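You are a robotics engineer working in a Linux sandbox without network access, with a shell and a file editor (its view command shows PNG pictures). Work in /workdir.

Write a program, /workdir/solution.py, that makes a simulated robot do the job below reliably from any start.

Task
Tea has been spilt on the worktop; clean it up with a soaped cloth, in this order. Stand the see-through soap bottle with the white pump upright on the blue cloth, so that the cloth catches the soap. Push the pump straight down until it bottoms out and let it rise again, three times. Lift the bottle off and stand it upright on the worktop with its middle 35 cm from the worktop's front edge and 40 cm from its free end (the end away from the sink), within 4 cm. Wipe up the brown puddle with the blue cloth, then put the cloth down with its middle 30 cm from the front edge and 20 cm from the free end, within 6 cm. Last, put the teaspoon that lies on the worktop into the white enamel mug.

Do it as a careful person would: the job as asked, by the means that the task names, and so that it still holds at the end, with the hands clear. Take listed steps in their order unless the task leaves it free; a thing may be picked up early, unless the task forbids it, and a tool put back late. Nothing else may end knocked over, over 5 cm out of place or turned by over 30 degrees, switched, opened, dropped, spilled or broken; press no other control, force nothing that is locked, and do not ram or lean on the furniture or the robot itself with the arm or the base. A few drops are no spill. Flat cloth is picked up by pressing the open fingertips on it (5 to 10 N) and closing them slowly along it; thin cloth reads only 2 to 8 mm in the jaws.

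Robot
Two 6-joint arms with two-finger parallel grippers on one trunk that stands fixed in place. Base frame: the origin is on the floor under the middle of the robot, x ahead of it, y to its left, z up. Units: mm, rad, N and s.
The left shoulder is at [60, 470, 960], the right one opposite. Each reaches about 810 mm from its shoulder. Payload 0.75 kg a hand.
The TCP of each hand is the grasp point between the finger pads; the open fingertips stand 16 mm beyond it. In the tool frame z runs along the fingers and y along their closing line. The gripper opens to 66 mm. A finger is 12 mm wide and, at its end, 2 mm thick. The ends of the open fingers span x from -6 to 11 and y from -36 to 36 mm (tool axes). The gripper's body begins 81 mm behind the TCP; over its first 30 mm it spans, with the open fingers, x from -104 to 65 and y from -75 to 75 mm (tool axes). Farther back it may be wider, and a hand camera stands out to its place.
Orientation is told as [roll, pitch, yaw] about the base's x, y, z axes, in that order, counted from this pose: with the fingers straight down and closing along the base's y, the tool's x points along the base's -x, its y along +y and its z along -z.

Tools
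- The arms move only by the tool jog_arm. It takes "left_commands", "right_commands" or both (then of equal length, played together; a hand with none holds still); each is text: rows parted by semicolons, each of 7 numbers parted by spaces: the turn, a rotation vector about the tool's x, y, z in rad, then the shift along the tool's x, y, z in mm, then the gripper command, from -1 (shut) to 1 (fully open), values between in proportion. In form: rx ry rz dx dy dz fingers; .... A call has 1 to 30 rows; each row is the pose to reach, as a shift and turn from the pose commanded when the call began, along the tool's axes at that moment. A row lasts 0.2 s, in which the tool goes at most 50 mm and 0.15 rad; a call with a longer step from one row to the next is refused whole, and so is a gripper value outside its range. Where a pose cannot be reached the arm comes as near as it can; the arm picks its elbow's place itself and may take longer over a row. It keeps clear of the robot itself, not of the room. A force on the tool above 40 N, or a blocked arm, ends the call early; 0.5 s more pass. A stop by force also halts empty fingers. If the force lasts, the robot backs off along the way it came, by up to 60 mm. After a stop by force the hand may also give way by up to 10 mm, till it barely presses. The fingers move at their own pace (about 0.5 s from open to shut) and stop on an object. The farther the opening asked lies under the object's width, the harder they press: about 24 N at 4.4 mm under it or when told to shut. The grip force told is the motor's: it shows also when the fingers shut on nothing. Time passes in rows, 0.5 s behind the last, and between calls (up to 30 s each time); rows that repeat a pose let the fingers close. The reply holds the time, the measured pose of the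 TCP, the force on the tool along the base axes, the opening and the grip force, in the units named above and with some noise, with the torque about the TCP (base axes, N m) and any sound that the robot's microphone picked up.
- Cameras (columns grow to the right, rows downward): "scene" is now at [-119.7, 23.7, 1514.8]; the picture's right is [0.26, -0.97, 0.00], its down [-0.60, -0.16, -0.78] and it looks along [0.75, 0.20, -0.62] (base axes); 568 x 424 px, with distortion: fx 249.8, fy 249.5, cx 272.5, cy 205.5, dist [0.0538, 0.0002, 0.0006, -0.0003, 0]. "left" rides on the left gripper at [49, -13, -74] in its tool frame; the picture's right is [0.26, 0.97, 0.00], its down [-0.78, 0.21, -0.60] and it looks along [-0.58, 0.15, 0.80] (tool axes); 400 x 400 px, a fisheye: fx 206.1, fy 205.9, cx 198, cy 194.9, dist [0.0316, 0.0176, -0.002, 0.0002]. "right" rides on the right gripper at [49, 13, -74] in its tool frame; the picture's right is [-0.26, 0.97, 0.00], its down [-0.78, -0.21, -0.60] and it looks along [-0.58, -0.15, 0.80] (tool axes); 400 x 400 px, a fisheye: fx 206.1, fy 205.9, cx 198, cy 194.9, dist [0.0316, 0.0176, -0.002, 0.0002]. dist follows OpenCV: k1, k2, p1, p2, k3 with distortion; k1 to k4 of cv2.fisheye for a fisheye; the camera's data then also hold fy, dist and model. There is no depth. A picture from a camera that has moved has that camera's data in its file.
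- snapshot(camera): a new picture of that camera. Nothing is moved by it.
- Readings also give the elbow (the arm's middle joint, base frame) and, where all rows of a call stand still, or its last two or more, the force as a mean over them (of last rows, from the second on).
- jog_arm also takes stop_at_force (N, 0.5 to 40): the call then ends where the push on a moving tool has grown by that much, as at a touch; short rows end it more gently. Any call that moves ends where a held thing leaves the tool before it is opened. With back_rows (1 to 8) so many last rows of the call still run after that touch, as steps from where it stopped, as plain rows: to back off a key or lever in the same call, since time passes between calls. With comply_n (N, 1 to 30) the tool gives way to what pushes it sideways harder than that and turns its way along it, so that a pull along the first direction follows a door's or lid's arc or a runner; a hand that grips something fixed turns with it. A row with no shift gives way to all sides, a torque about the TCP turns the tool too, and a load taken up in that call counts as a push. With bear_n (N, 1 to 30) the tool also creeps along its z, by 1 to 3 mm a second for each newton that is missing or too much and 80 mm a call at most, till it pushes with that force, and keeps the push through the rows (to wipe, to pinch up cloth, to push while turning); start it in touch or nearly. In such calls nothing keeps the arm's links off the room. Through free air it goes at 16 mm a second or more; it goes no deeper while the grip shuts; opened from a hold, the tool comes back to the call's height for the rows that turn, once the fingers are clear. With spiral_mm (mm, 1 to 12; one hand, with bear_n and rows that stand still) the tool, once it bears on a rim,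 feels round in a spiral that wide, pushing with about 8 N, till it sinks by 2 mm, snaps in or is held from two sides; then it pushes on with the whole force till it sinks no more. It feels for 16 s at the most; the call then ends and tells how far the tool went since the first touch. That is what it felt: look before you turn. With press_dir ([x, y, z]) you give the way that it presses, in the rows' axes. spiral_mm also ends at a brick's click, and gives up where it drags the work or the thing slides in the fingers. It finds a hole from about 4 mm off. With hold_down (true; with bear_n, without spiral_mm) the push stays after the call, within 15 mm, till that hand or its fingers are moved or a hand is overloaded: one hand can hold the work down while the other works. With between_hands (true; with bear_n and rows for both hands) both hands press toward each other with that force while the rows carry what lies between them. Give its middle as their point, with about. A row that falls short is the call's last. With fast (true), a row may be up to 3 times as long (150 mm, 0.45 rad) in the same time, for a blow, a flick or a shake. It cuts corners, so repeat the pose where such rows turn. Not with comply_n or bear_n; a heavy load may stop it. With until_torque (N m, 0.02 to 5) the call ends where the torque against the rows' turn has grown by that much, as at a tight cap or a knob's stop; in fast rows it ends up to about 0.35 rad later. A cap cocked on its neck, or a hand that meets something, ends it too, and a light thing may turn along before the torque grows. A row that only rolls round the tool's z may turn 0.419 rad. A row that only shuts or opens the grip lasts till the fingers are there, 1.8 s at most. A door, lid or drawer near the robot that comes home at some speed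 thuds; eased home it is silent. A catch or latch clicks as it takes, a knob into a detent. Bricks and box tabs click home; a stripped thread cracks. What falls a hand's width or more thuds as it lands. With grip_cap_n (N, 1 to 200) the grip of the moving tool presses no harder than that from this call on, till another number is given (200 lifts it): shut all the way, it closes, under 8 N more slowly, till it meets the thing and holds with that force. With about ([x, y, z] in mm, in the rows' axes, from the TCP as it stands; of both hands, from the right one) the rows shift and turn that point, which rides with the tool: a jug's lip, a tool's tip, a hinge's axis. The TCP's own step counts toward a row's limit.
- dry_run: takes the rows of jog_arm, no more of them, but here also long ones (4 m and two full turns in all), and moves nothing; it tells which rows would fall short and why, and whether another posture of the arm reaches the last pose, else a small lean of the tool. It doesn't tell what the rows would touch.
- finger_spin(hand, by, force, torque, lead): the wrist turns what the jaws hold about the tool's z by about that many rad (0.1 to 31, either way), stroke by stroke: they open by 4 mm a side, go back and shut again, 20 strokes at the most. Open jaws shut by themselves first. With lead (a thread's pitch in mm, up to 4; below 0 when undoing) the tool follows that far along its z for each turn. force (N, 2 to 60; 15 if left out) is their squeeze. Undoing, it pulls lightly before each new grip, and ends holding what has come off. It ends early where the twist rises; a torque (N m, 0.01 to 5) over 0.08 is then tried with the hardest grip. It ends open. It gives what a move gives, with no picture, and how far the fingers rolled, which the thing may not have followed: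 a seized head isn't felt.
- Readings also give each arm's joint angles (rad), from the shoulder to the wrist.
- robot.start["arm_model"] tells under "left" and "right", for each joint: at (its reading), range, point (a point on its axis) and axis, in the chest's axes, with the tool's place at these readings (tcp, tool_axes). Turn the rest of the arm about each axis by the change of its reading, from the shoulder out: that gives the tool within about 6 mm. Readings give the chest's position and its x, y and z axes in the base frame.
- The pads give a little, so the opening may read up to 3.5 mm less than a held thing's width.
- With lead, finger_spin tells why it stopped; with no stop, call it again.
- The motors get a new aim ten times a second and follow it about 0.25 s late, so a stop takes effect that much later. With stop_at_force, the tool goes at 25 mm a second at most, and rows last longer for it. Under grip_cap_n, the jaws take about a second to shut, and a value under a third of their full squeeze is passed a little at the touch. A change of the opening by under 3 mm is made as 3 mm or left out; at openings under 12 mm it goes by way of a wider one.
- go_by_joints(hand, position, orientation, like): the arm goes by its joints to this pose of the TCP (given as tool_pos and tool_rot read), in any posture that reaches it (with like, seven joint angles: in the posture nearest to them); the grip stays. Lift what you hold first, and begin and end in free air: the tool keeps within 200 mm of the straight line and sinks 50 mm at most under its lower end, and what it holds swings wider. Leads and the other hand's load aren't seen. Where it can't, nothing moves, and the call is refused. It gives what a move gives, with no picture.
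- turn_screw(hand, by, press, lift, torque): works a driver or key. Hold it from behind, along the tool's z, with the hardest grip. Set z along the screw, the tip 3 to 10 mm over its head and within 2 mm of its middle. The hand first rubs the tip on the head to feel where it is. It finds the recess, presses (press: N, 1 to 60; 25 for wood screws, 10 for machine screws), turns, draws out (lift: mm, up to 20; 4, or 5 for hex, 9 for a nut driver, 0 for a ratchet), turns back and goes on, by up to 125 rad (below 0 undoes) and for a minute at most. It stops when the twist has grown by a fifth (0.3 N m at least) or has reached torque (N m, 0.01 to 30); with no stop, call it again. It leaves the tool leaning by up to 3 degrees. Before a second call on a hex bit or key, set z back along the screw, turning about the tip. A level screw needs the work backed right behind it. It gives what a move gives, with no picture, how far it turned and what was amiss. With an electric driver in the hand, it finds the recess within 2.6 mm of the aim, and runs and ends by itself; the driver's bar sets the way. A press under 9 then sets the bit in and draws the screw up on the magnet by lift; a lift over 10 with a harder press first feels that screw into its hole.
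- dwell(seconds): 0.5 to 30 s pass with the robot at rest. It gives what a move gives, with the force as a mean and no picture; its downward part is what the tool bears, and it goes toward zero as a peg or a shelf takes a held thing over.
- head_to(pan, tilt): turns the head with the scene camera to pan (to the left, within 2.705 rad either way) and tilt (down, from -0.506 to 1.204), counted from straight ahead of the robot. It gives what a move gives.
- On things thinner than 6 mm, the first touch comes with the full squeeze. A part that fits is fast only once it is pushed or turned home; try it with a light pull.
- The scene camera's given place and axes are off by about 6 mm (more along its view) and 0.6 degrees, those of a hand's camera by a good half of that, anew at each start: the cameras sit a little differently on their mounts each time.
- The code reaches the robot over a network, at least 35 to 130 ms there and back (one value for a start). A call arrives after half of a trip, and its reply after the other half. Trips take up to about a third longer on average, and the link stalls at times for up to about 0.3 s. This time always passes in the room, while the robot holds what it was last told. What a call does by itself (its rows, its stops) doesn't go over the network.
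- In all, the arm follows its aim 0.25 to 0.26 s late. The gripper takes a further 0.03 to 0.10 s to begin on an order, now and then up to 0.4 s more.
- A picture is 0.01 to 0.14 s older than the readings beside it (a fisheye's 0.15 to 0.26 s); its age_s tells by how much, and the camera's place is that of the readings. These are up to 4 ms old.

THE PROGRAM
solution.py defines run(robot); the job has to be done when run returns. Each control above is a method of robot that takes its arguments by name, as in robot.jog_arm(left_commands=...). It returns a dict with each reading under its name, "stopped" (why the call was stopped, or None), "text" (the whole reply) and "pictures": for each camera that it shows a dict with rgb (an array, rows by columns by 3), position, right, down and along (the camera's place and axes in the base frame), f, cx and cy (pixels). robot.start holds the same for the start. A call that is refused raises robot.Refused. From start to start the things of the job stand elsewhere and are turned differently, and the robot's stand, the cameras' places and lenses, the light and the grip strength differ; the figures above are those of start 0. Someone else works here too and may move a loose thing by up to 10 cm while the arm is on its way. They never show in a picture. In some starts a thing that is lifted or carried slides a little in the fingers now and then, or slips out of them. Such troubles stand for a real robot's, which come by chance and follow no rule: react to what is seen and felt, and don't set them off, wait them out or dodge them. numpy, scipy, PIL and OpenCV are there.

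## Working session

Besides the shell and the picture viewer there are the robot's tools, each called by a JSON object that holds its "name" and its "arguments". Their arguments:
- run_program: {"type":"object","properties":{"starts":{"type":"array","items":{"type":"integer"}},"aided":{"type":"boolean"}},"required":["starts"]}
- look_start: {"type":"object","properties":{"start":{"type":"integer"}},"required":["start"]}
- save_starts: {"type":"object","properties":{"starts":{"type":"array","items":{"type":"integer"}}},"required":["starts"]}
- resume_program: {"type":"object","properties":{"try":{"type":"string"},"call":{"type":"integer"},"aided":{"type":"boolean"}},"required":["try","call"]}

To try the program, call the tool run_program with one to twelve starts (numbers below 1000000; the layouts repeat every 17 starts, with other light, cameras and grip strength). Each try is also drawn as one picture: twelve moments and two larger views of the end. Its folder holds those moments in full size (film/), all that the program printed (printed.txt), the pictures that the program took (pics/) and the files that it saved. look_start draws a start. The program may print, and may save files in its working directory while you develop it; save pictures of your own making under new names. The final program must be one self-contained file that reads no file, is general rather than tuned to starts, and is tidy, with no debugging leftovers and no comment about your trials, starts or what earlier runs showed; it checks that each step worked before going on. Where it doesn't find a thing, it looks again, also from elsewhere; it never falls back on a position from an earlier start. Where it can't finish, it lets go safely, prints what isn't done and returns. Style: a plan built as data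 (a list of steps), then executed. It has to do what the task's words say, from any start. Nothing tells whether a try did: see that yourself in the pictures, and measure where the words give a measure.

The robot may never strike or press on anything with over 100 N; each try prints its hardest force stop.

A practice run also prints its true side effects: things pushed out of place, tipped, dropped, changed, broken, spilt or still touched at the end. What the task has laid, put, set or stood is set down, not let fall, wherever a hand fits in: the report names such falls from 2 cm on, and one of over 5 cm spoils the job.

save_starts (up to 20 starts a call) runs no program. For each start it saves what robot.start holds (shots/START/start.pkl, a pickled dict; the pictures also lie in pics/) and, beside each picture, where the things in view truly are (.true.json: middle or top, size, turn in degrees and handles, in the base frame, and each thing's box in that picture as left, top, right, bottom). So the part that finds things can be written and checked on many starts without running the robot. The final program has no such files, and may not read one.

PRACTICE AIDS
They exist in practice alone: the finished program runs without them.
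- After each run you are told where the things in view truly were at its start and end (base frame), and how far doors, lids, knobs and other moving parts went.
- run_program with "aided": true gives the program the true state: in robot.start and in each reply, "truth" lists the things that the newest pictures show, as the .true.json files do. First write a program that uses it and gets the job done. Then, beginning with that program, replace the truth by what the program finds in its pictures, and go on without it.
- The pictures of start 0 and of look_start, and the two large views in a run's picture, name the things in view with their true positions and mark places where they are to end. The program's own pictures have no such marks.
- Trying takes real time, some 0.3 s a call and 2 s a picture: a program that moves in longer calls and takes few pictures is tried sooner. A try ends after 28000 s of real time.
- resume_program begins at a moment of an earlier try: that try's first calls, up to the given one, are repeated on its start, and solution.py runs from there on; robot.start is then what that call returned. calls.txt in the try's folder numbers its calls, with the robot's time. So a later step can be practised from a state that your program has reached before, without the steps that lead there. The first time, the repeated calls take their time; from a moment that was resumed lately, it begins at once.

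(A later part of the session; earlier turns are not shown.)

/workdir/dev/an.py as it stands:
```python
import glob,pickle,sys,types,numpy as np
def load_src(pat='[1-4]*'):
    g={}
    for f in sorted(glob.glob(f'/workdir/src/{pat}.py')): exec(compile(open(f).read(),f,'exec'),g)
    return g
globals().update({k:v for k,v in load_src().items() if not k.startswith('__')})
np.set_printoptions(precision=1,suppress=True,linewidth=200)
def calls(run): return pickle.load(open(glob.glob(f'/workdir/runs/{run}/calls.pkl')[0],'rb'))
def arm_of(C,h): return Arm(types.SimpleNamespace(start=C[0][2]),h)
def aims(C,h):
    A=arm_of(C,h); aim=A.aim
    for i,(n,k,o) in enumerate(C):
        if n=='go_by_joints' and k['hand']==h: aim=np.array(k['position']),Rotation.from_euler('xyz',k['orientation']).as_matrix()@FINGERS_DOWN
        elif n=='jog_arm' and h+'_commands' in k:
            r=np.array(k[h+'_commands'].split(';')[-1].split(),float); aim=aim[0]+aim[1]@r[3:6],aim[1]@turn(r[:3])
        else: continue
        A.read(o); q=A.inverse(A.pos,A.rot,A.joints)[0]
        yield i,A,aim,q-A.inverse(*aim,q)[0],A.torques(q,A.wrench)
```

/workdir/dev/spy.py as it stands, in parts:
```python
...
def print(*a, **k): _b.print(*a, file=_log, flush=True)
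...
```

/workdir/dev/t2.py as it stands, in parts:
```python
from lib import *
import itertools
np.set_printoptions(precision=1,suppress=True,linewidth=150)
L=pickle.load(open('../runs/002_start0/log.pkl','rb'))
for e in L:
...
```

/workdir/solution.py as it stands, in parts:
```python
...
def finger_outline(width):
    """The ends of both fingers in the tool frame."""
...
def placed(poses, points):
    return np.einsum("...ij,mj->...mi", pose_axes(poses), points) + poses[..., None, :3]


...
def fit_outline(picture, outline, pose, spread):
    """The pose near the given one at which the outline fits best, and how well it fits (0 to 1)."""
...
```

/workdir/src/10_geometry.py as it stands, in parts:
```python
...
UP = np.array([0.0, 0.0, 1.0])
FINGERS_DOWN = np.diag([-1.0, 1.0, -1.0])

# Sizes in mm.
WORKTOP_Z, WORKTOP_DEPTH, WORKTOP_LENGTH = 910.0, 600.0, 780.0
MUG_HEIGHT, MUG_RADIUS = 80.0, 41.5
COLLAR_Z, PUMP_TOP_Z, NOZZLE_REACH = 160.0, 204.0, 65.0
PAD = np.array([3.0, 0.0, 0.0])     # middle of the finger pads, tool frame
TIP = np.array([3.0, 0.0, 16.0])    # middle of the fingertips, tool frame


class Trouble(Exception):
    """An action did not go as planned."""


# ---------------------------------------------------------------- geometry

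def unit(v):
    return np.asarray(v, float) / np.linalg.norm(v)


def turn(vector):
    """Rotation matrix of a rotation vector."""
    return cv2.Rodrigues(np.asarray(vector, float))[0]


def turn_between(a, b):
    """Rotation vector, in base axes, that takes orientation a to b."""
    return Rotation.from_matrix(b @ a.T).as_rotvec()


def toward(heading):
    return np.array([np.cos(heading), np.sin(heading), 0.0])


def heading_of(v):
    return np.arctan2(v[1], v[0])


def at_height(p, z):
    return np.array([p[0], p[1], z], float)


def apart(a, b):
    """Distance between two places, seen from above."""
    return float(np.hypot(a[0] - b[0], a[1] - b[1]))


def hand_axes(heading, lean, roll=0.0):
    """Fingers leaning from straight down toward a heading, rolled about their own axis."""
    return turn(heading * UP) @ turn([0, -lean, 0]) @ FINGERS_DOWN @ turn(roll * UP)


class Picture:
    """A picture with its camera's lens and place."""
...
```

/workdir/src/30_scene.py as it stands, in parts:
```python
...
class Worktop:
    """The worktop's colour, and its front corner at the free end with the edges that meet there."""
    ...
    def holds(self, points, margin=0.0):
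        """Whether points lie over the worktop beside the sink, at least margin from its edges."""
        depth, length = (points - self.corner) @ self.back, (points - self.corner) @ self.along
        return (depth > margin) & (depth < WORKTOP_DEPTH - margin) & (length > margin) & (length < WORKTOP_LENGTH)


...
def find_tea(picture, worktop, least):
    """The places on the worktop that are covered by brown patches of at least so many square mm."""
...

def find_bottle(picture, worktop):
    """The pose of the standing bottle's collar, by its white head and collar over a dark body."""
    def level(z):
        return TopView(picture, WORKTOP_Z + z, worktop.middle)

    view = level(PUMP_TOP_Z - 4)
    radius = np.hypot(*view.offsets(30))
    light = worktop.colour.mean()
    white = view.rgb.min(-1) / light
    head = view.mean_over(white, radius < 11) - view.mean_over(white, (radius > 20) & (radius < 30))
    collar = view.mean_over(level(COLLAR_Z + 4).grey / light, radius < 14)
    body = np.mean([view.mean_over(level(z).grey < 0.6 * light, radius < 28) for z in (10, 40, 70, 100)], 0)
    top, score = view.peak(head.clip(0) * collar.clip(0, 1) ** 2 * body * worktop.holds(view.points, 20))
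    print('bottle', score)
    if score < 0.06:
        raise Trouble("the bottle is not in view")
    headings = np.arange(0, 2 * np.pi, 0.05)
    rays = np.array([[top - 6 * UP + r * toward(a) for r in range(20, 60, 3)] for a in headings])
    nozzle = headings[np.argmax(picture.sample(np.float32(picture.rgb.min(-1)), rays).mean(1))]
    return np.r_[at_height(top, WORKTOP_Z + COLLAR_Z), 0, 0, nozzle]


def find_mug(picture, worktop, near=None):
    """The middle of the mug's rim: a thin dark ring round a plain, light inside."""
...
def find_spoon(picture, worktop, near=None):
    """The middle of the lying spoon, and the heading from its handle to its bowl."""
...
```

View /workdir/dev/z.png

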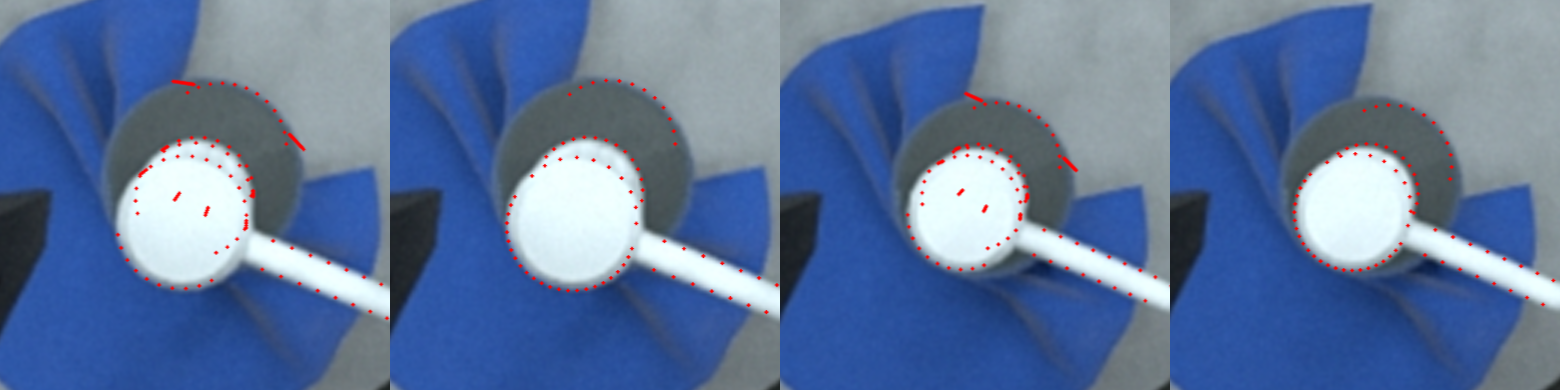

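```bash
cd /workdir && python - <<'E'
s=open('src/10_geometry.py').read()
a=s.index('# Sizes in mm.'); b=s.index('class Trouble')
s=s[:a]+'''# Sizes in mm.
WORKTOP_Z, WORKTOP_DEPTH, WORKTOP_LENGTH = 910.0, 600.0, 780.0
COLLAR_Z, PUMP_TOP_Z, NOZZLE_REACH, PUMP_TRAVEL = 160.0, 204.0, 65.0, 13.0
MUG_HEIGHT, MUG_RADIUS = 80.0, 41.5
SPOON_LENGTH = 140.0
OPEN = 66.0

# Places in the tool frame: the middle of the pads, the fingertips, and the hand's bulky parts.
PAD = np.array([3.0, 0.0, 0.0])
TIP = np.array([5.0, 0.0, 16.0])
BULK = np.array([[x, side * y, z] for side in (-1, 1) for x, y, z in (
    (0, 55, -45), (20, 75, -81), (-20, 75, -81), (65, 25, -72), (65, 25, -111), (-60, 25, -81), (-60, 0, -81),
    (-104, 25, -81), (-104, 0, -81), (-104, 25, -125), (40, 40, -190), (-40, 40, -190))], float)


'''+s[b:]
open('src/10_geometry.py','w').write(s)
E
cat > src/40_arm.py <<'E'

# ---------------------------------------------------------------- the arms

class Arm:
    """One arm: its kinematics, its readings and moves that allow for its joints' friction."""

    JOINTS = [0, 1, 3, 4, 5, 6]
    STIFFNESS = np.array([1000.0, 195, 300, 200, 200, 200])     # N m per rad

    def __init__(self, robot, hand):
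        self.robot, self.hand = robot, hand
        model = robot.start["arm_model"][hand]
        chest, chest_axes = np.array(robot.start["chest position"]), np.array(robot.start["chest axes"])
        self.zero, self.limits = (np.array(model[key])[self.JOINTS] for key in ("at", "range"))
        self.pivots = np.array(model["point"])[self.JOINTS] @ chest_axes + chest
        self.axles = np.array([unit(a) for a in np.array(model["axis"])[self.JOINTS] @ chest_axes])
        self.zero_pos = np.array(model["tcp"]) @ chest_axes + chest
        self.zero_rot = Rotation.from_matrix((np.array(model["tool_axes"]) @ chest_axes).T).as_matrix()
        self.shoulder, elbow, wrist = self.pivots[[1, 2, 4]]
        self.arm_length = np.linalg.norm(elbow - self.shoulder) + np.linalg.norm(wrist - elbow)
        self.hand_length = np.linalg.norm(self.zero_pos - wrist)
        self.read(robot.start)
        self.aim, self.grip = (self.pos, self.rot), self.width      # what was last commanded
        self.aim_unsure, self.camera_error = False, None
        self.load = 0.0                                             # weight of what is held, in N

    def read(self, reply):
        self.pos = np.array(reply[f"{self.hand}_tool_pos"])
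        self.rot = Rotation.from_euler("xyz", reply[f"{self.hand}_tool_rot"]).as_matrix() @ FINGERS_DOWN
        self.joints = np.array(reply[f"{self.hand}_joint angles"])[self.JOINTS]
        self.wrench = np.r_[reply[f"{self.hand}_wrist_force"], reply[f"{self.hand}_wrist_torque"]]
        self.width = reply[f"{self.hand}_width"]
        self.stopped = reply["stopped"]

    def at(self, point):
        """Where a point of the tool frame is now."""
        return self.pos + self.rot @ point

    def forward(self, joints):
        """Position and axes of the tool, and the joints' pivots and axles."""
        rot, shift, pivots, axles = np.eye(3), np.zeros(3), [], []
        for pivot, axle, angle in zip(self.pivots, self.axles, joints - self.zero):
            pivots.append(rot @ pivot + shift)
            axles.append(rot @ axle)
            step = turn(axle * angle)
            shift, rot = shift + rot @ (pivot - step @ pivot), rot @ step
        return rot @ self.zero_pos + shift, rot @ self.zero_rot, np.array(pivots), np.array(axles)

    def inverse(self, pos, rot, joints):
        """Joint angles near the given ones for a pose, and by how many mm they miss it."""
        for _ in range(40):
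            now, axes, pivots, axles = self.forward(joints)
            error = np.r_[pos - now, 200 * turn_between(axes, rot)]
            if np.linalg.norm(error) < 0.05:
                break
            jacobian = np.vstack([np.cross(axles, now - pivots).T, 200 * axles.T])
            step = np.linalg.solve(jacobian.T @ jacobian + 25 * np.eye(6), jacobian.T @ error)
            joints = np.clip(joints + step * min(1, 0.3 / np.abs(step).max()), *self.limits.T)
        return joints, np.linalg.norm(error)

    def posture(self, pos, rot):
        """Joint angles that reach a pose with the wrist bent the same way as at rest."""
        waist = self.zero[0] + (self.bearing(pos) - self.bearing(self.zero_pos)) * self.axles[0, 2]
        upper = self.inverse(pos, rot, np.array([waist, 0.2, 1.5, 0, 0.8, 0]))[0][:3]
        for forearm, roll in itertools.product((0, 1.5, -1.5), (0, 2, -2)):
            joints, miss = self.inverse(pos, rot, np.r_[upper, forearm, 0.8, roll])
            if miss < 1 and joints[4] > 0:
                return joints
        raise Trouble(f"the {self.hand} arm cannot reach there")

    def bearing(self, place):
        return heading_of(np.asarray(place) - self.shoulder)

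    def spare_reach(self, pos, rot):
        return self.arm_length - np.linalg.norm(pos - self.hand_length * rot[:, 2] - self.shoulder)

    def leaning(self, place, least=0.1):
        """Axes of the hand, leaning outward no more than is needed to bring the fingertips to a place."""
        for lean in np.arange(least, 0.87, 0.02):
            rot = hand_axes(self.bearing(place), lean)
            if self.spare_reach(place - rot @ TIP, rot) > 15:
                break
        return rot

    def lags(self, joints):
        """How far each joint rests from its command after turning forward, and after turning back."""
        pos, _, pivots, axles = self.forward(joints)
        sag = np.cross(axles, pos - pivots) @ (-self.load * UP) / 1000 / self.STIFFNESS
        return (sag + np.array([-4, 1, -2, -6, -4, -5]) / 1000,
                sag + np.array([4, 0.068 * apart(pos, self.shoulder), 15, 4, 7, 5]) / 1000)

    def send(self, poses, grip=None, **options):
        """Command the poses as they are, with the jaws opened to grip mm (one value, or one for each pose)."""
        rows, last = [], self.aim
        for (pos, rot), self.grip in zip(poses, np.broadcast_to(self.grip if grip is None else grip, len(poses))):
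            spin = turn_between(last[1], rot)
            count = int(max(np.linalg.norm(pos - last[0]) / 45, np.linalg.norm(spin) / 0.14)) + 1
            rows += [(last[0] + (pos - last[0]) * k / count, turn(spin * k / count) @ last[1], self.grip)
                     for k in range(1, count + 1)]
            last = pos, rot
        for first in range(0, len(rows), 30):
            (pos, rot), batch = self.aim, rows[first:first + 30]
            numbers = [(*turn_between(rot, r) @ rot, *(p - pos) @ rot, np.clip(2 * g / OPEN - 1, -1, 1))
                       for p, r, g in batch]
            text = "; ".join(" ".join(f"{v:.4f}" for v in row) for row in numbers)
            self.read(self.robot.jog_arm(**{f"{self.hand}_commands": text}, **options))
            self.aim = batch[-1][:2]
            if self.stopped:
                self.aim = self.pos, self.rot
                raise Trouble(f"the {self.hand} arm {self.stopped}")

    def follow(self, poses, grip=None):
        """Go through poses in free air, commanding each joint as far beyond as friction will hold it back."""
        joints = self.inverse(self.pos, self.rot, self.joints)[0]
        lag = joints - self.inverse(*self.aim, joints)[0]
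        commands = []
        for pos, rot in poses:
            ahead = self.inverse(pos, rot, joints)[0]
            change, joints = ahead - joints, ahead
            lag += np.clip(np.where(change > 0, *self.lags(joints)) - lag, -10 * abs(change), 10 * abs(change))
            commands.append(self.forward(joints - lag)[:2])
        self.send(commands + commands[-1:] * 2, grip)
        if self.aim_unsure:
            self.aim = self.forward(self.inverse(self.pos, self.rot, joints)[0] - lag)[:2]
            self.aim_unsure = False

    def move(self, pos, rot=None, pace=25, grip=None):
        """Go along a straight line, pace mm a row."""
        spin = turn_between(self.rot, self.rot if rot is None else rot)
        count = int(max(np.linalg.norm(pos - self.pos), 250 * np.linalg.norm(spin)) / pace) + 1
        self.follow([(self.pos + (pos - self.pos) * k / count, turn(spin * k / count) @ self.rot)
                     for k in range(1, count + 1)], grip)
        print('     miss', self.pos - pos)

    def travel(self, joints, grip=None, pace=0.11):
        """Turn all joints evenly to a posture, pace rad a row at most."""
        count = int(np.abs((joints - self.joints) * [1.5, 1.5, 1.5, 1, 1, 1]).max() / pace) + 1
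        self.follow([self.forward(between)[:2] for between in np.linspace(self.joints, joints, count + 1)[1:]], grip)
        print('     miss', self.pos - self.forward(joints)[0], self.joints, self.joints - joints)

    def jaws(self, grip):
        self.send([self.aim] * 3, grip)

    def lower(self, most):
        """Sink in small steps till the hand, or what it holds, rests on something. Tells whether it does."""
        floor = self.pos[2] - most
        while self.pos[2] > floor:
            before = self.pos[2]
            self.send([(self.aim[0] - 4 * UP, self.aim[1])] * 2)
            if before - self.pos[2] < 1.5:
                return True
        return False

    def bear(self, force, shifts, grip=None):
        """Press straight down with a force, while going through level shifts from where the hand is."""
        pos, rot = self.aim
        self.send([(pos + shift, rot) for shift in shifts], grip, bear_n=force, press_dir=(-UP @ rot).tolist())
        self.aim, self.aim_unsure = (at_height(self.aim[0], self.pos[2] - force), rot), True

    def look(self):
        """A picture of the hand's camera, its place corrected by where it sees the fingertips."""
        data = self.robot.snapshot(camera=self.hand)["pictures"][self.hand]
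        if self.camera_error is None:
            fingers = [tuple(part @ self.rot.T for part in piece[:3]) + piece[3:] for piece in finger_outline(self.width)]
            pose, fit = fit_outline(Picture(data), lambda eye: fingers, np.r_[self.pos, 0, 0, 0], [4, 4, 4, 0, 0, 0])
            self.camera_error = (pose[:3] - self.pos) @ self.rot
            print('camera', self.camera_error, fit)
        return Picture(data, -self.rot @ self.camera_error)
E
cat > src/50_job.py <<'E'

# ---------------------------------------------------------------- the job

class Job:
    """The arms, and what is known so far."""

    GAZES = [(0.15, 0.8), (0.35, 0.72), (-0.1, 0.88)]       # pan and tilt of the head

    def __init__(self, robot):
        self.robot = robot
        self.left, self.right = Arm(robot, "left"), Arm(robot, "right")
        self.gaze = self.worktop = self.tea = self.soap = self.collar = None
        self.holding = None                 # the arm that holds something
        self.scene_error = np.zeros(3)      # from where the scene camera sees a place to where the left hand finds it

    def scene(self, gaze=GAZES[0]):
        if gaze != self.gaze:
            self.robot.head_to(pan=gaze[0], tilt=gaze[1])
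            self.gaze = gaze
        return Picture(self.robot.snapshot(camera="scene")["pictures"]["scene"])

    def find(self, finder):
        """Look for a thing from one direction after another."""
        for gaze in self.GAZES:
            try:
                return finder(self.scene(gaze), self.worktop)
            except Trouble as trouble:
                print('not found', trouble)
                reason = trouble
        raise reason

    def withdraw(self):
        """Set down what is held, and bring both hands back to their rest."""
        if self.holding:
            self.holding.move(self.holding.pos - 5 * UP)
            self.holding.lower(130)
            self.holding.load, self.holding = 0.0, None
        self.collar = None
        for arm in (self.left, self.right):
            if np.linalg.norm(arm.pos - arm.zero_pos) > 25:
                if arm.grip < OPEN - 1:
                    arm.jaws(OPEN)
                arm.move(arm.pos - 90 * arm.rot[:, 2])
                arm.travel(arm.zero)


def survey(job):
    job.worktop = job.find(lambda picture, _: Worktop(picture))
    job.tea = job.find(find_puddle)
    print('corner', job.worktop.corner, 'tea', job.tea.mean(0))


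# ---------------------------------------------------------------- the bottle

def see_bottle(picture, collar, doubt, least=0.27):
    """The bottle's pose in a picture, if it is within about doubt mm of the given one."""
    collar, fit = fit_outline(picture, bottle_outline, collar, [doubt, doubt, 8, 0.04, 0.04, 0.1])
    print('bottle fit', collar[:3], np.degrees(collar[3:]), round(fit, 2))
    if fit < least:
        raise Trouble("the bottle is not where it was expected")
    return collar


def take_bottle(job):
    """Grip the collar from the side, away from the nozzle. Returns the collar's pose."""
    arm = job.left
    seen = collar = job.find(find_bottle)
    print('seen', seen)
    heading = next(h for h in arm.bearing(seen[:3]) + np.radians([-25, -45, 25, 45, -65, 65])
                   if np.cos(h - seen[5]) > -0.5)
    level = hand_axes(heading, np.radians(78), np.pi)
    arm.travel(arm.posture(seen[:3] - level @ (PAD + 160 * UP), level), OPEN)
    for back, doubt in ((85, 18), (35, 8), (0, 6), (0, 4), (0, 4)):
        collar = see_bottle(arm.look(), collar, doubt)
        if np.all(abs((collar[:3] - arm.at(PAD)) @ arm.rot - [2, 0, 0]) < [4, 4, 6]):
            break
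        rot = turn(np.r_[collar[3:5], 0]) @ level
        arm.move(collar[:3] - rot @ (PAD + back * UP), rot, pace=20 if back else 12)
    else:
        raise Trouble("the fingers did not get round the collar")
    job.scene_error = (collar[:3] - seen[:3]) * [1, 1, 0]
    arm.jaws(0)
    if not 22 < arm.width < 35:
        raise Trouble("the fingers did not close on the collar")
    job.holding, arm.load = arm, 5.0
    return collar


def carry_bottle(job, collar, target):
    """Carry the held bottle low over the worktop, watching how it hangs, and stand it at the target."""
    arm = job.left
    standing, first_bearing, first_rot = collar[2], arm.bearing(collar[:3]), arm.rot
    stages = int(apart(collar, target) / 90) + 1
    for place in np.linspace(at_height(collar, standing), at_height(target, standing), stages + 1) + 35 * UP:
        grip = (collar[:3] - arm.pos) @ arm.rot
        swing = arm.bearing(place) - arm.bearing(collar[:3])
        rot = turn((arm.bearing(place) - first_bearing) * UP) @ first_rot
        arm.move(place - rot @ grip, rot, pace=14)
        if arm.width < 4:
            raise Trouble("the bottle slipped out")
        collar = see_bottle(arm.look(), np.r_[arm.at(grip) - 4 * UP, collar[3:5], collar[5] + swing], 5, least=0.2)
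        print('grip', (collar[:3] - arm.at(PAD)) @ arm.rot, 'clear', collar[2] - standing)
        if collar[2] < standing + 20:
            arm.move(arm.pos + (standing + 35 - collar[2]) * UP, pace=10)
            collar[2] = standing + 35
    grip = (collar[:3] - arm.pos) @ arm.rot
    arm.move(at_height(target, standing + 10) - arm.rot @ grip, pace=8)
    if not arm.lower(30):
        raise Trouble("the bottle did not come to stand")
    job.holding, arm.load = None, 0.0
    arm.jaws(48)
    arm.move(arm.at(grip) - arm.rot @ PAD, pace=8)
    job.withdraw()


def stand_bottle_on_cloth(job):
    cloth = job.find(find_cloth).mean(0)
    collar = take_bottle(job)
    nozzle = collar[5] + job.left.bearing(cloth) - job.left.bearing(collar[:3])
    carry_bottle(job, collar, cloth - 30 * toward(nozzle))


def push_pump(job):
    arm = job.left

    def head(above):
        return placed(job.collar, (PUMP_TOP_Z - COLLAR_Z) * UP[None])[0] + above * UP

    if job.collar is None:
        job.collar = job.find(find_bottle)
        rot = arm.leaning(head(50))
        arm.travel(arm.posture(head(50) - rot @ TIP, rot), OPEN)
        job.collar = see_bottle(arm.look(), job.collar, 16)
        arm.move(head(30) - rot @ TIP, rot)
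    picture = arm.look()
    job.collar = see_bottle(picture, job.collar, 6)
    job.soap = at_height(job.collar[:3] + NOZZLE_REACH * toward(job.collar[5]), WORKTOP_Z)
    rot = arm.rot
    arm.jaws(0)
    arm.move(head(8) - rot @ TIP, rot, pace=8)
    still = np.zeros((12, 3))
    arm.bear(15, still)
    for force in (19, 23, 27):
        before = arm.pos[2]
        arm.bear(force, still[:6])
        if before - arm.pos[2] < 0.8:
            break
    sunk = head(0)[2] - arm.at(TIP)[2]
    print('sunk', sunk, 'off', arm.at(TIP) - head(0))
    arm.move(head(30) - rot @ TIP, rot, pace=8)
    arm.jaws(OPEN)


def stand_bottle_at(job, from_front, from_end):
    job.withdraw()
    goal = job.worktop.place(from_front, from_end)
    collar = take_bottle(job)
    carry_bottle(job, collar, goal + job.scene_error)
    picture = job.scene()
    collar = find_bottle(picture, job.worktop)
    print('at goal', collar[:3] - goal, see_bottle(picture, collar, 10, 0)[:3] - goal)


# ---------------------------------------------------------------- the cloth

def pinch_cloth(job, place, rot):
    arm = job.left
    place = at_height(place, WORKTOP_Z)
    arm.travel(arm.posture(place + 90 * UP - rot @ TIP, rot), OPEN)
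    arm.look()
    arm.move(place + 18 * UP - rot @ TIP, rot, pace=15)
    arm.bear(7, np.zeros((12, 3)))
    arm.bear(7, np.zeros((16, 3)), grip=np.linspace(OPEN, -15, 16).clip(0))
    if arm.width < 1.5:
        raise Trouble("the fingers caught no cloth")
    job.holding = arm


def drag_cloth(job, place):
    arm = job.left
    if arm.at(TIP)[2] < WORKTOP_Z + 20:
        arm.move(arm.pos + 20 * UP, pace=10)
    arm.move(at_height(place, WORKTOP_Z + 32) - arm.rot @ TIP, pace=18)
    if arm.width < 1.5:
        raise Trouble("the cloth slipped out")


def wipe_puddle(job):
    arm, worktop = job.left, job.worktop
    tea = job.tea + job.scene_error
    middle = tea.mean(0)
    radius = np.linalg.norm(tea - middle, axis=1).max()
    cloth = job.find(find_cloth)
    pinch_cloth(job, job.soap if job.soap is not None else cloth.mean(0),
                arm.leaning(middle + (radius + 5) * toward(arm.bearing(middle)), least=0.5))
    corners = [middle + radius * (depth * worktop.back + lane * worktop.along)
               for lane in (0, -0.65, 0.65) for depth in (-1.3, 1.1, -1.3)]
    drag_cloth(job, corners[0])
    arm.move(arm.pos - 15 * UP, pace=8)
    arm.bear(7, np.zeros((6, 3)))
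    for a, b, c in zip(corners[0::3], corners[1::3], corners[2::3]):
        here = at_height(arm.at(TIP), WORKTOP_Z)
        arm.bear(7, np.vstack([np.linspace(here, a, 4)[1:], np.linspace(a, b, 10)[1:], np.linspace(b, c, 10)[1:]]) - here)
    drag_cloth(job, middle - 220 * worktop.back - 30 * worktop.along)
    print('tea left', len(find_tea(job.scene(), worktop, 30)))


def lay_cloth_at(job, from_front, from_end):
    arm = job.left
    goal = job.worktop.place(from_front, from_end)
    drag_cloth(job, goal + job.scene_error + 25 * job.worktop.back)
    arm.move(arm.pos - 15 * UP, pace=8)
    job.holding = None
    job.withdraw()
    print('cloth off', job.find(find_cloth).mean(0) - goal)


# ---------------------------------------------------------------- the spoon

def clearance(pos, rot, posts):
    """How far the hand's bulk keeps from the worktop and from upright cylinders (middle, radius, height)."""
    points = pos + BULK @ rot.T
    heights = points[:, 2] - WORKTOP_Z
    return min(heights.min(), *(np.maximum(np.hypot(*(points - middle)[:, :2].T) - radius, heights - height).min()
                                for middle, radius, height in posts))


def posts_of(rim, collar):
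    return [(rim, MUG_RADIUS + 3, MUG_HEIGHT), (rim, MUG_RADIUS + 35, MUG_HEIGHT - 8),
            (collar[:3], 36, PUMP_TOP_Z), (collar[:3] + 45 * toward(collar[5]), 25, PUMP_TOP_Z)]


def take_spoon(job, posts):
    """Pinch the handle from above. Returns the bowl's tip and the way to it, in the tool frame."""
    arm = job.right
    middle, heading = job.find(find_spoon)
    print('spoon', middle, np.degrees(heading))

    def pinch_place():
        return at_height(middle - 32 * toward(heading), WORKTOP_Z)

    def axes(lean, sideways):
        return turn(sideways * toward(heading)) @ hand_axes(heading, lean)

    def merit(leans):
        rot = axes(*leans)
        pos = pinch_place() - rot @ TIP
        return (3 * min(arm.spare_reach(pos + 40 * UP, rot), 15) + 3 * min(clearance(pos, rot, posts), 25)
                - 20 * abs(leans[0] - 0.3) - 60 * abs(leans[1]))

    leans = max(itertools.product(np.arange(-0.4, 0.5, 0.05), np.arange(-0.4, 0.41, 0.05)), key=merit)
    print('leans', leans, merit(leans))
    rot = axes(*leans)
    hover = pinch_place() + 100 * UP - rot @ TIP
    while arm.spare_reach(hover, rot) < 10:
        hover -= 5 * toward(arm.bearing(hover))
    arm.travel(arm.posture(hover, rot), OPEN)
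    for height, grip in ((40, OPEN), (10, 36)):
        middle, heading = find_spoon(arm.look(), job.worktop, near=middle)
        print('spoon', middle, np.degrees(heading))
        rot = axes(*leans)
        arm.move(pinch_place() + height * UP - rot @ TIP, rot, pace=12, grip=grip)
    if not arm.lower(25):
        raise Trouble("the fingers did not find the worktop")
    arm.look()
    arm.jaws(0)
    arm.look()
    if not 1 < arm.width < 16:
        raise Trouble("the fingers did not close on the spoon's handle")
    job.holding = arm
    way = unit(toward(heading) @ arm.rot * [1, 0, 1])
    return TIP + (7 * UP @ arm.rot) * [1, 0, 1] + way * (SPOON_LENGTH / 2 + (middle - arm.at(TIP)) @ toward(heading)), way


def put_spoon_in_mug(job):
    arm = job.right
    rim, collar = job.find(find_mug), job.find(find_bottle)
    print('rim', rim)
    tip, way = take_spoon(job, posts_of(rim, collar))
    print('tip', tip, way)

    def poses(heading, lean):
        """The hand's axes, and its places: short of the mug, over it, and with the bowl on its bottom."""
        rot = hand_axes(heading, lean, np.pi)
        over = rim + 22 * UP - rot @ tip
        slant = rot @ way * [1, 1, 0]
        return rot, over - 110 * toward(heading), over, rim - (MUG_HEIGHT - 9) * UP + 35 * slant - rot @ tip

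    def merit(choice):
        rot, short, over, down = poses(*choice)
        posts = posts_of(rim, collar)
        return (3 * min(arm.spare_reach(over, rot), 20) + 3 * min(20, *(clearance(p, rot, posts) for p in (over, down)))
                - 60 * abs(np.arccos(-(rot @ way)[2]) - 0.3) + 10 * job.worktop.holds(short + rot @ tip, 60)
                - 10 * abs(choice[0] - arm.bearing(rim)))

    choice = max(itertools.product(arm.bearing(rim) + np.radians([-40, -25, 25, 40]), np.arange(0.6, 1.5, 0.05)), key=merit)
    print('choice', np.degrees(choice), merit(choice))
    rot, short, over, down = poses(*choice)
    lifted = arm.pos + 90 * UP
    while arm.spare_reach(lifted, arm.rot) < 10:
        lifted -= 5 * toward(arm.bearing(lifted))
    arm.move(lifted, pace=15)
    arm.look()
    arm.travel(arm.posture(short, rot), pace=0.09)
    picture = arm.look(); job.scene()
    rim = find_mug(picture, job.worktop, near=rim)
    print('rim', rim)
    rot, short, over, down = poses(*choice)
    arm.move((short + over) / 2, rot, pace=15)
    arm.look()
    arm.move(over, rot, pace=15)
    arm.look(); job.scene()
    arm.move(down + 8 * UP, rot, pace=10)
    print('touch', arm.lower(14))
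    arm.look(); job.scene()
    arm.jaws(30)
    job.holding = None
    arm.move(arm.pos - 60 * arm.rot[:, 2] + 20 * UP, grip=OPEN)
    arm.look()
    job.withdraw()
    job.scene()


# ---------------------------------------------------------------- the plan

PLAN = [
    ("look over the worktop", survey, ()),
    ("stand the bottle on the cloth", stand_bottle_on_cloth, ()),
    *((f"push the pump ({count} of 3)", push_pump, ()) for count in (1, 2, 3)),
    ("stand the bottle at its place", stand_bottle_at, (350, 400)),
    ("wipe up the puddle", wipe_puddle, ()),
    ("put the cloth down at its place", lay_cloth_at, (300, 200)),
    ("put the spoon into the mug", put_spoon_in_mug, ()),
]
TRIES = 4


def run(robot):
    job = Job(robot)
    for index, (name, action, arguments) in enumerate(PLAN):
        print('=====', name)
        for _ in range(TRIES):
            try:
                action(job, *arguments)
                break
            except (Trouble, robot.Refused) as trouble:
                print(f"Could not {name}: {trouble}")
                job.withdraw()
        else:
            print("Not done: " + "; ".join(step[0] for step in PLAN[index:]))
            return
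    print("All done.")
E
python - <<'E'
s=open('/workdir/src/30_scene.py').read()
s=s.replace('''def find_bottle(''','''def find_puddle(picture, worktop):
    tea = find_tea(picture, worktop, 500)
    if not len(tea):
        raise Trouble("the puddle is not in view")
    return tea


def find_bottle(''')
open('/workdir/src/30_scene.py','w').write(s)
s=open('/workdir/src/10_geometry.py').read()
if 'itertools' not in s: s='import itertools\n\n'+s
open('/workdir/src/10_geometry.py','w').write(s)
E
cat > dev/mk.sh <<'E'
#!/bin/bash
cd /workdir; cat src/[1-5]*.py ${1:+dev/$1.py} dev/spy.py > solution.py; python -m py_compile solution.py
E
sed -i "s/pat='\[1-4\]\*'/pat='[1-5]*'/" dev/an.py; dev/mk.sh; wc -l solution.py
```

```text
943 solution.py
```

{"name": "run_program", "arguments": {"starts": [0], "aided": true}}

```text
start 0: the program ran to its end; ended at 343 s after 188 calls; force stops 0; side effects: none; picture: runs/011_start0/film.png
truly, at the start (base frame, mm): soap pump bottle middle [450.0, 20.0, 991.0], turned 90.0 degrees; microfibre cloth middle [446.0, 241.0, 913.0], its own corners [[589.0, 115.0, 913.0], [575.0, 374.0, 913.0], [312.0, 363.0, 913.0], [327.0, 104.0, 914.0]], 100% lying open; soap pump middle [441.0, 20.0, 1104.0], slid to -0.0 (shut 0.0, open 13.0); left sink unit worktop top [588.0, 93.0, 910.0], turned -90.0 degrees; teaspoon middle [398.0, -171.0, 917.0], turned 123.0 degrees; enamel mug middle [631.0, -70.0, 950.0], turned 7.0 degrees
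truly, at the end (base frame, mm): soap pump bottle middle [631.0, 95.0, 991.0], turned 92.0 degrees; microfibre cloth middle [558.0, 256.0, 924.0], its own corners [[587.0, 126.0, 913.0], [587.0, 349.0, 913.0], [459.0, 335.0, 919.0], [494.0, 170.0, 914.0]], 36% lying open; soap pump middle [621.0, 95.0, 1104.0], slid to -0.0 (shut 0.0, open 13.0); left sink unit worktop top [588.0, 93.0, 910.0], turned -90.0 degrees; teaspoon middle [607.0, 10.0, 918.0], turned 8.0 degrees; enamel mug middle [631.0, -70.0, 950.0], turned 7.0 degrees
truly, parts that move: soap pump slides from 0 (shut) to 13 (open) mm: -0 at the start, -0 to 13 on the way, -0 at the end; glass cleaner trigger turns from 0 (shut) to 20 (open) degrees: -0 at the start, -0 to -0 on the way, -0 at the end; sink unit cupboard door turns from 0 (shut) to 94 (open) degrees: 0 at the start, 0 to 0 on the way, 0 at the end
```

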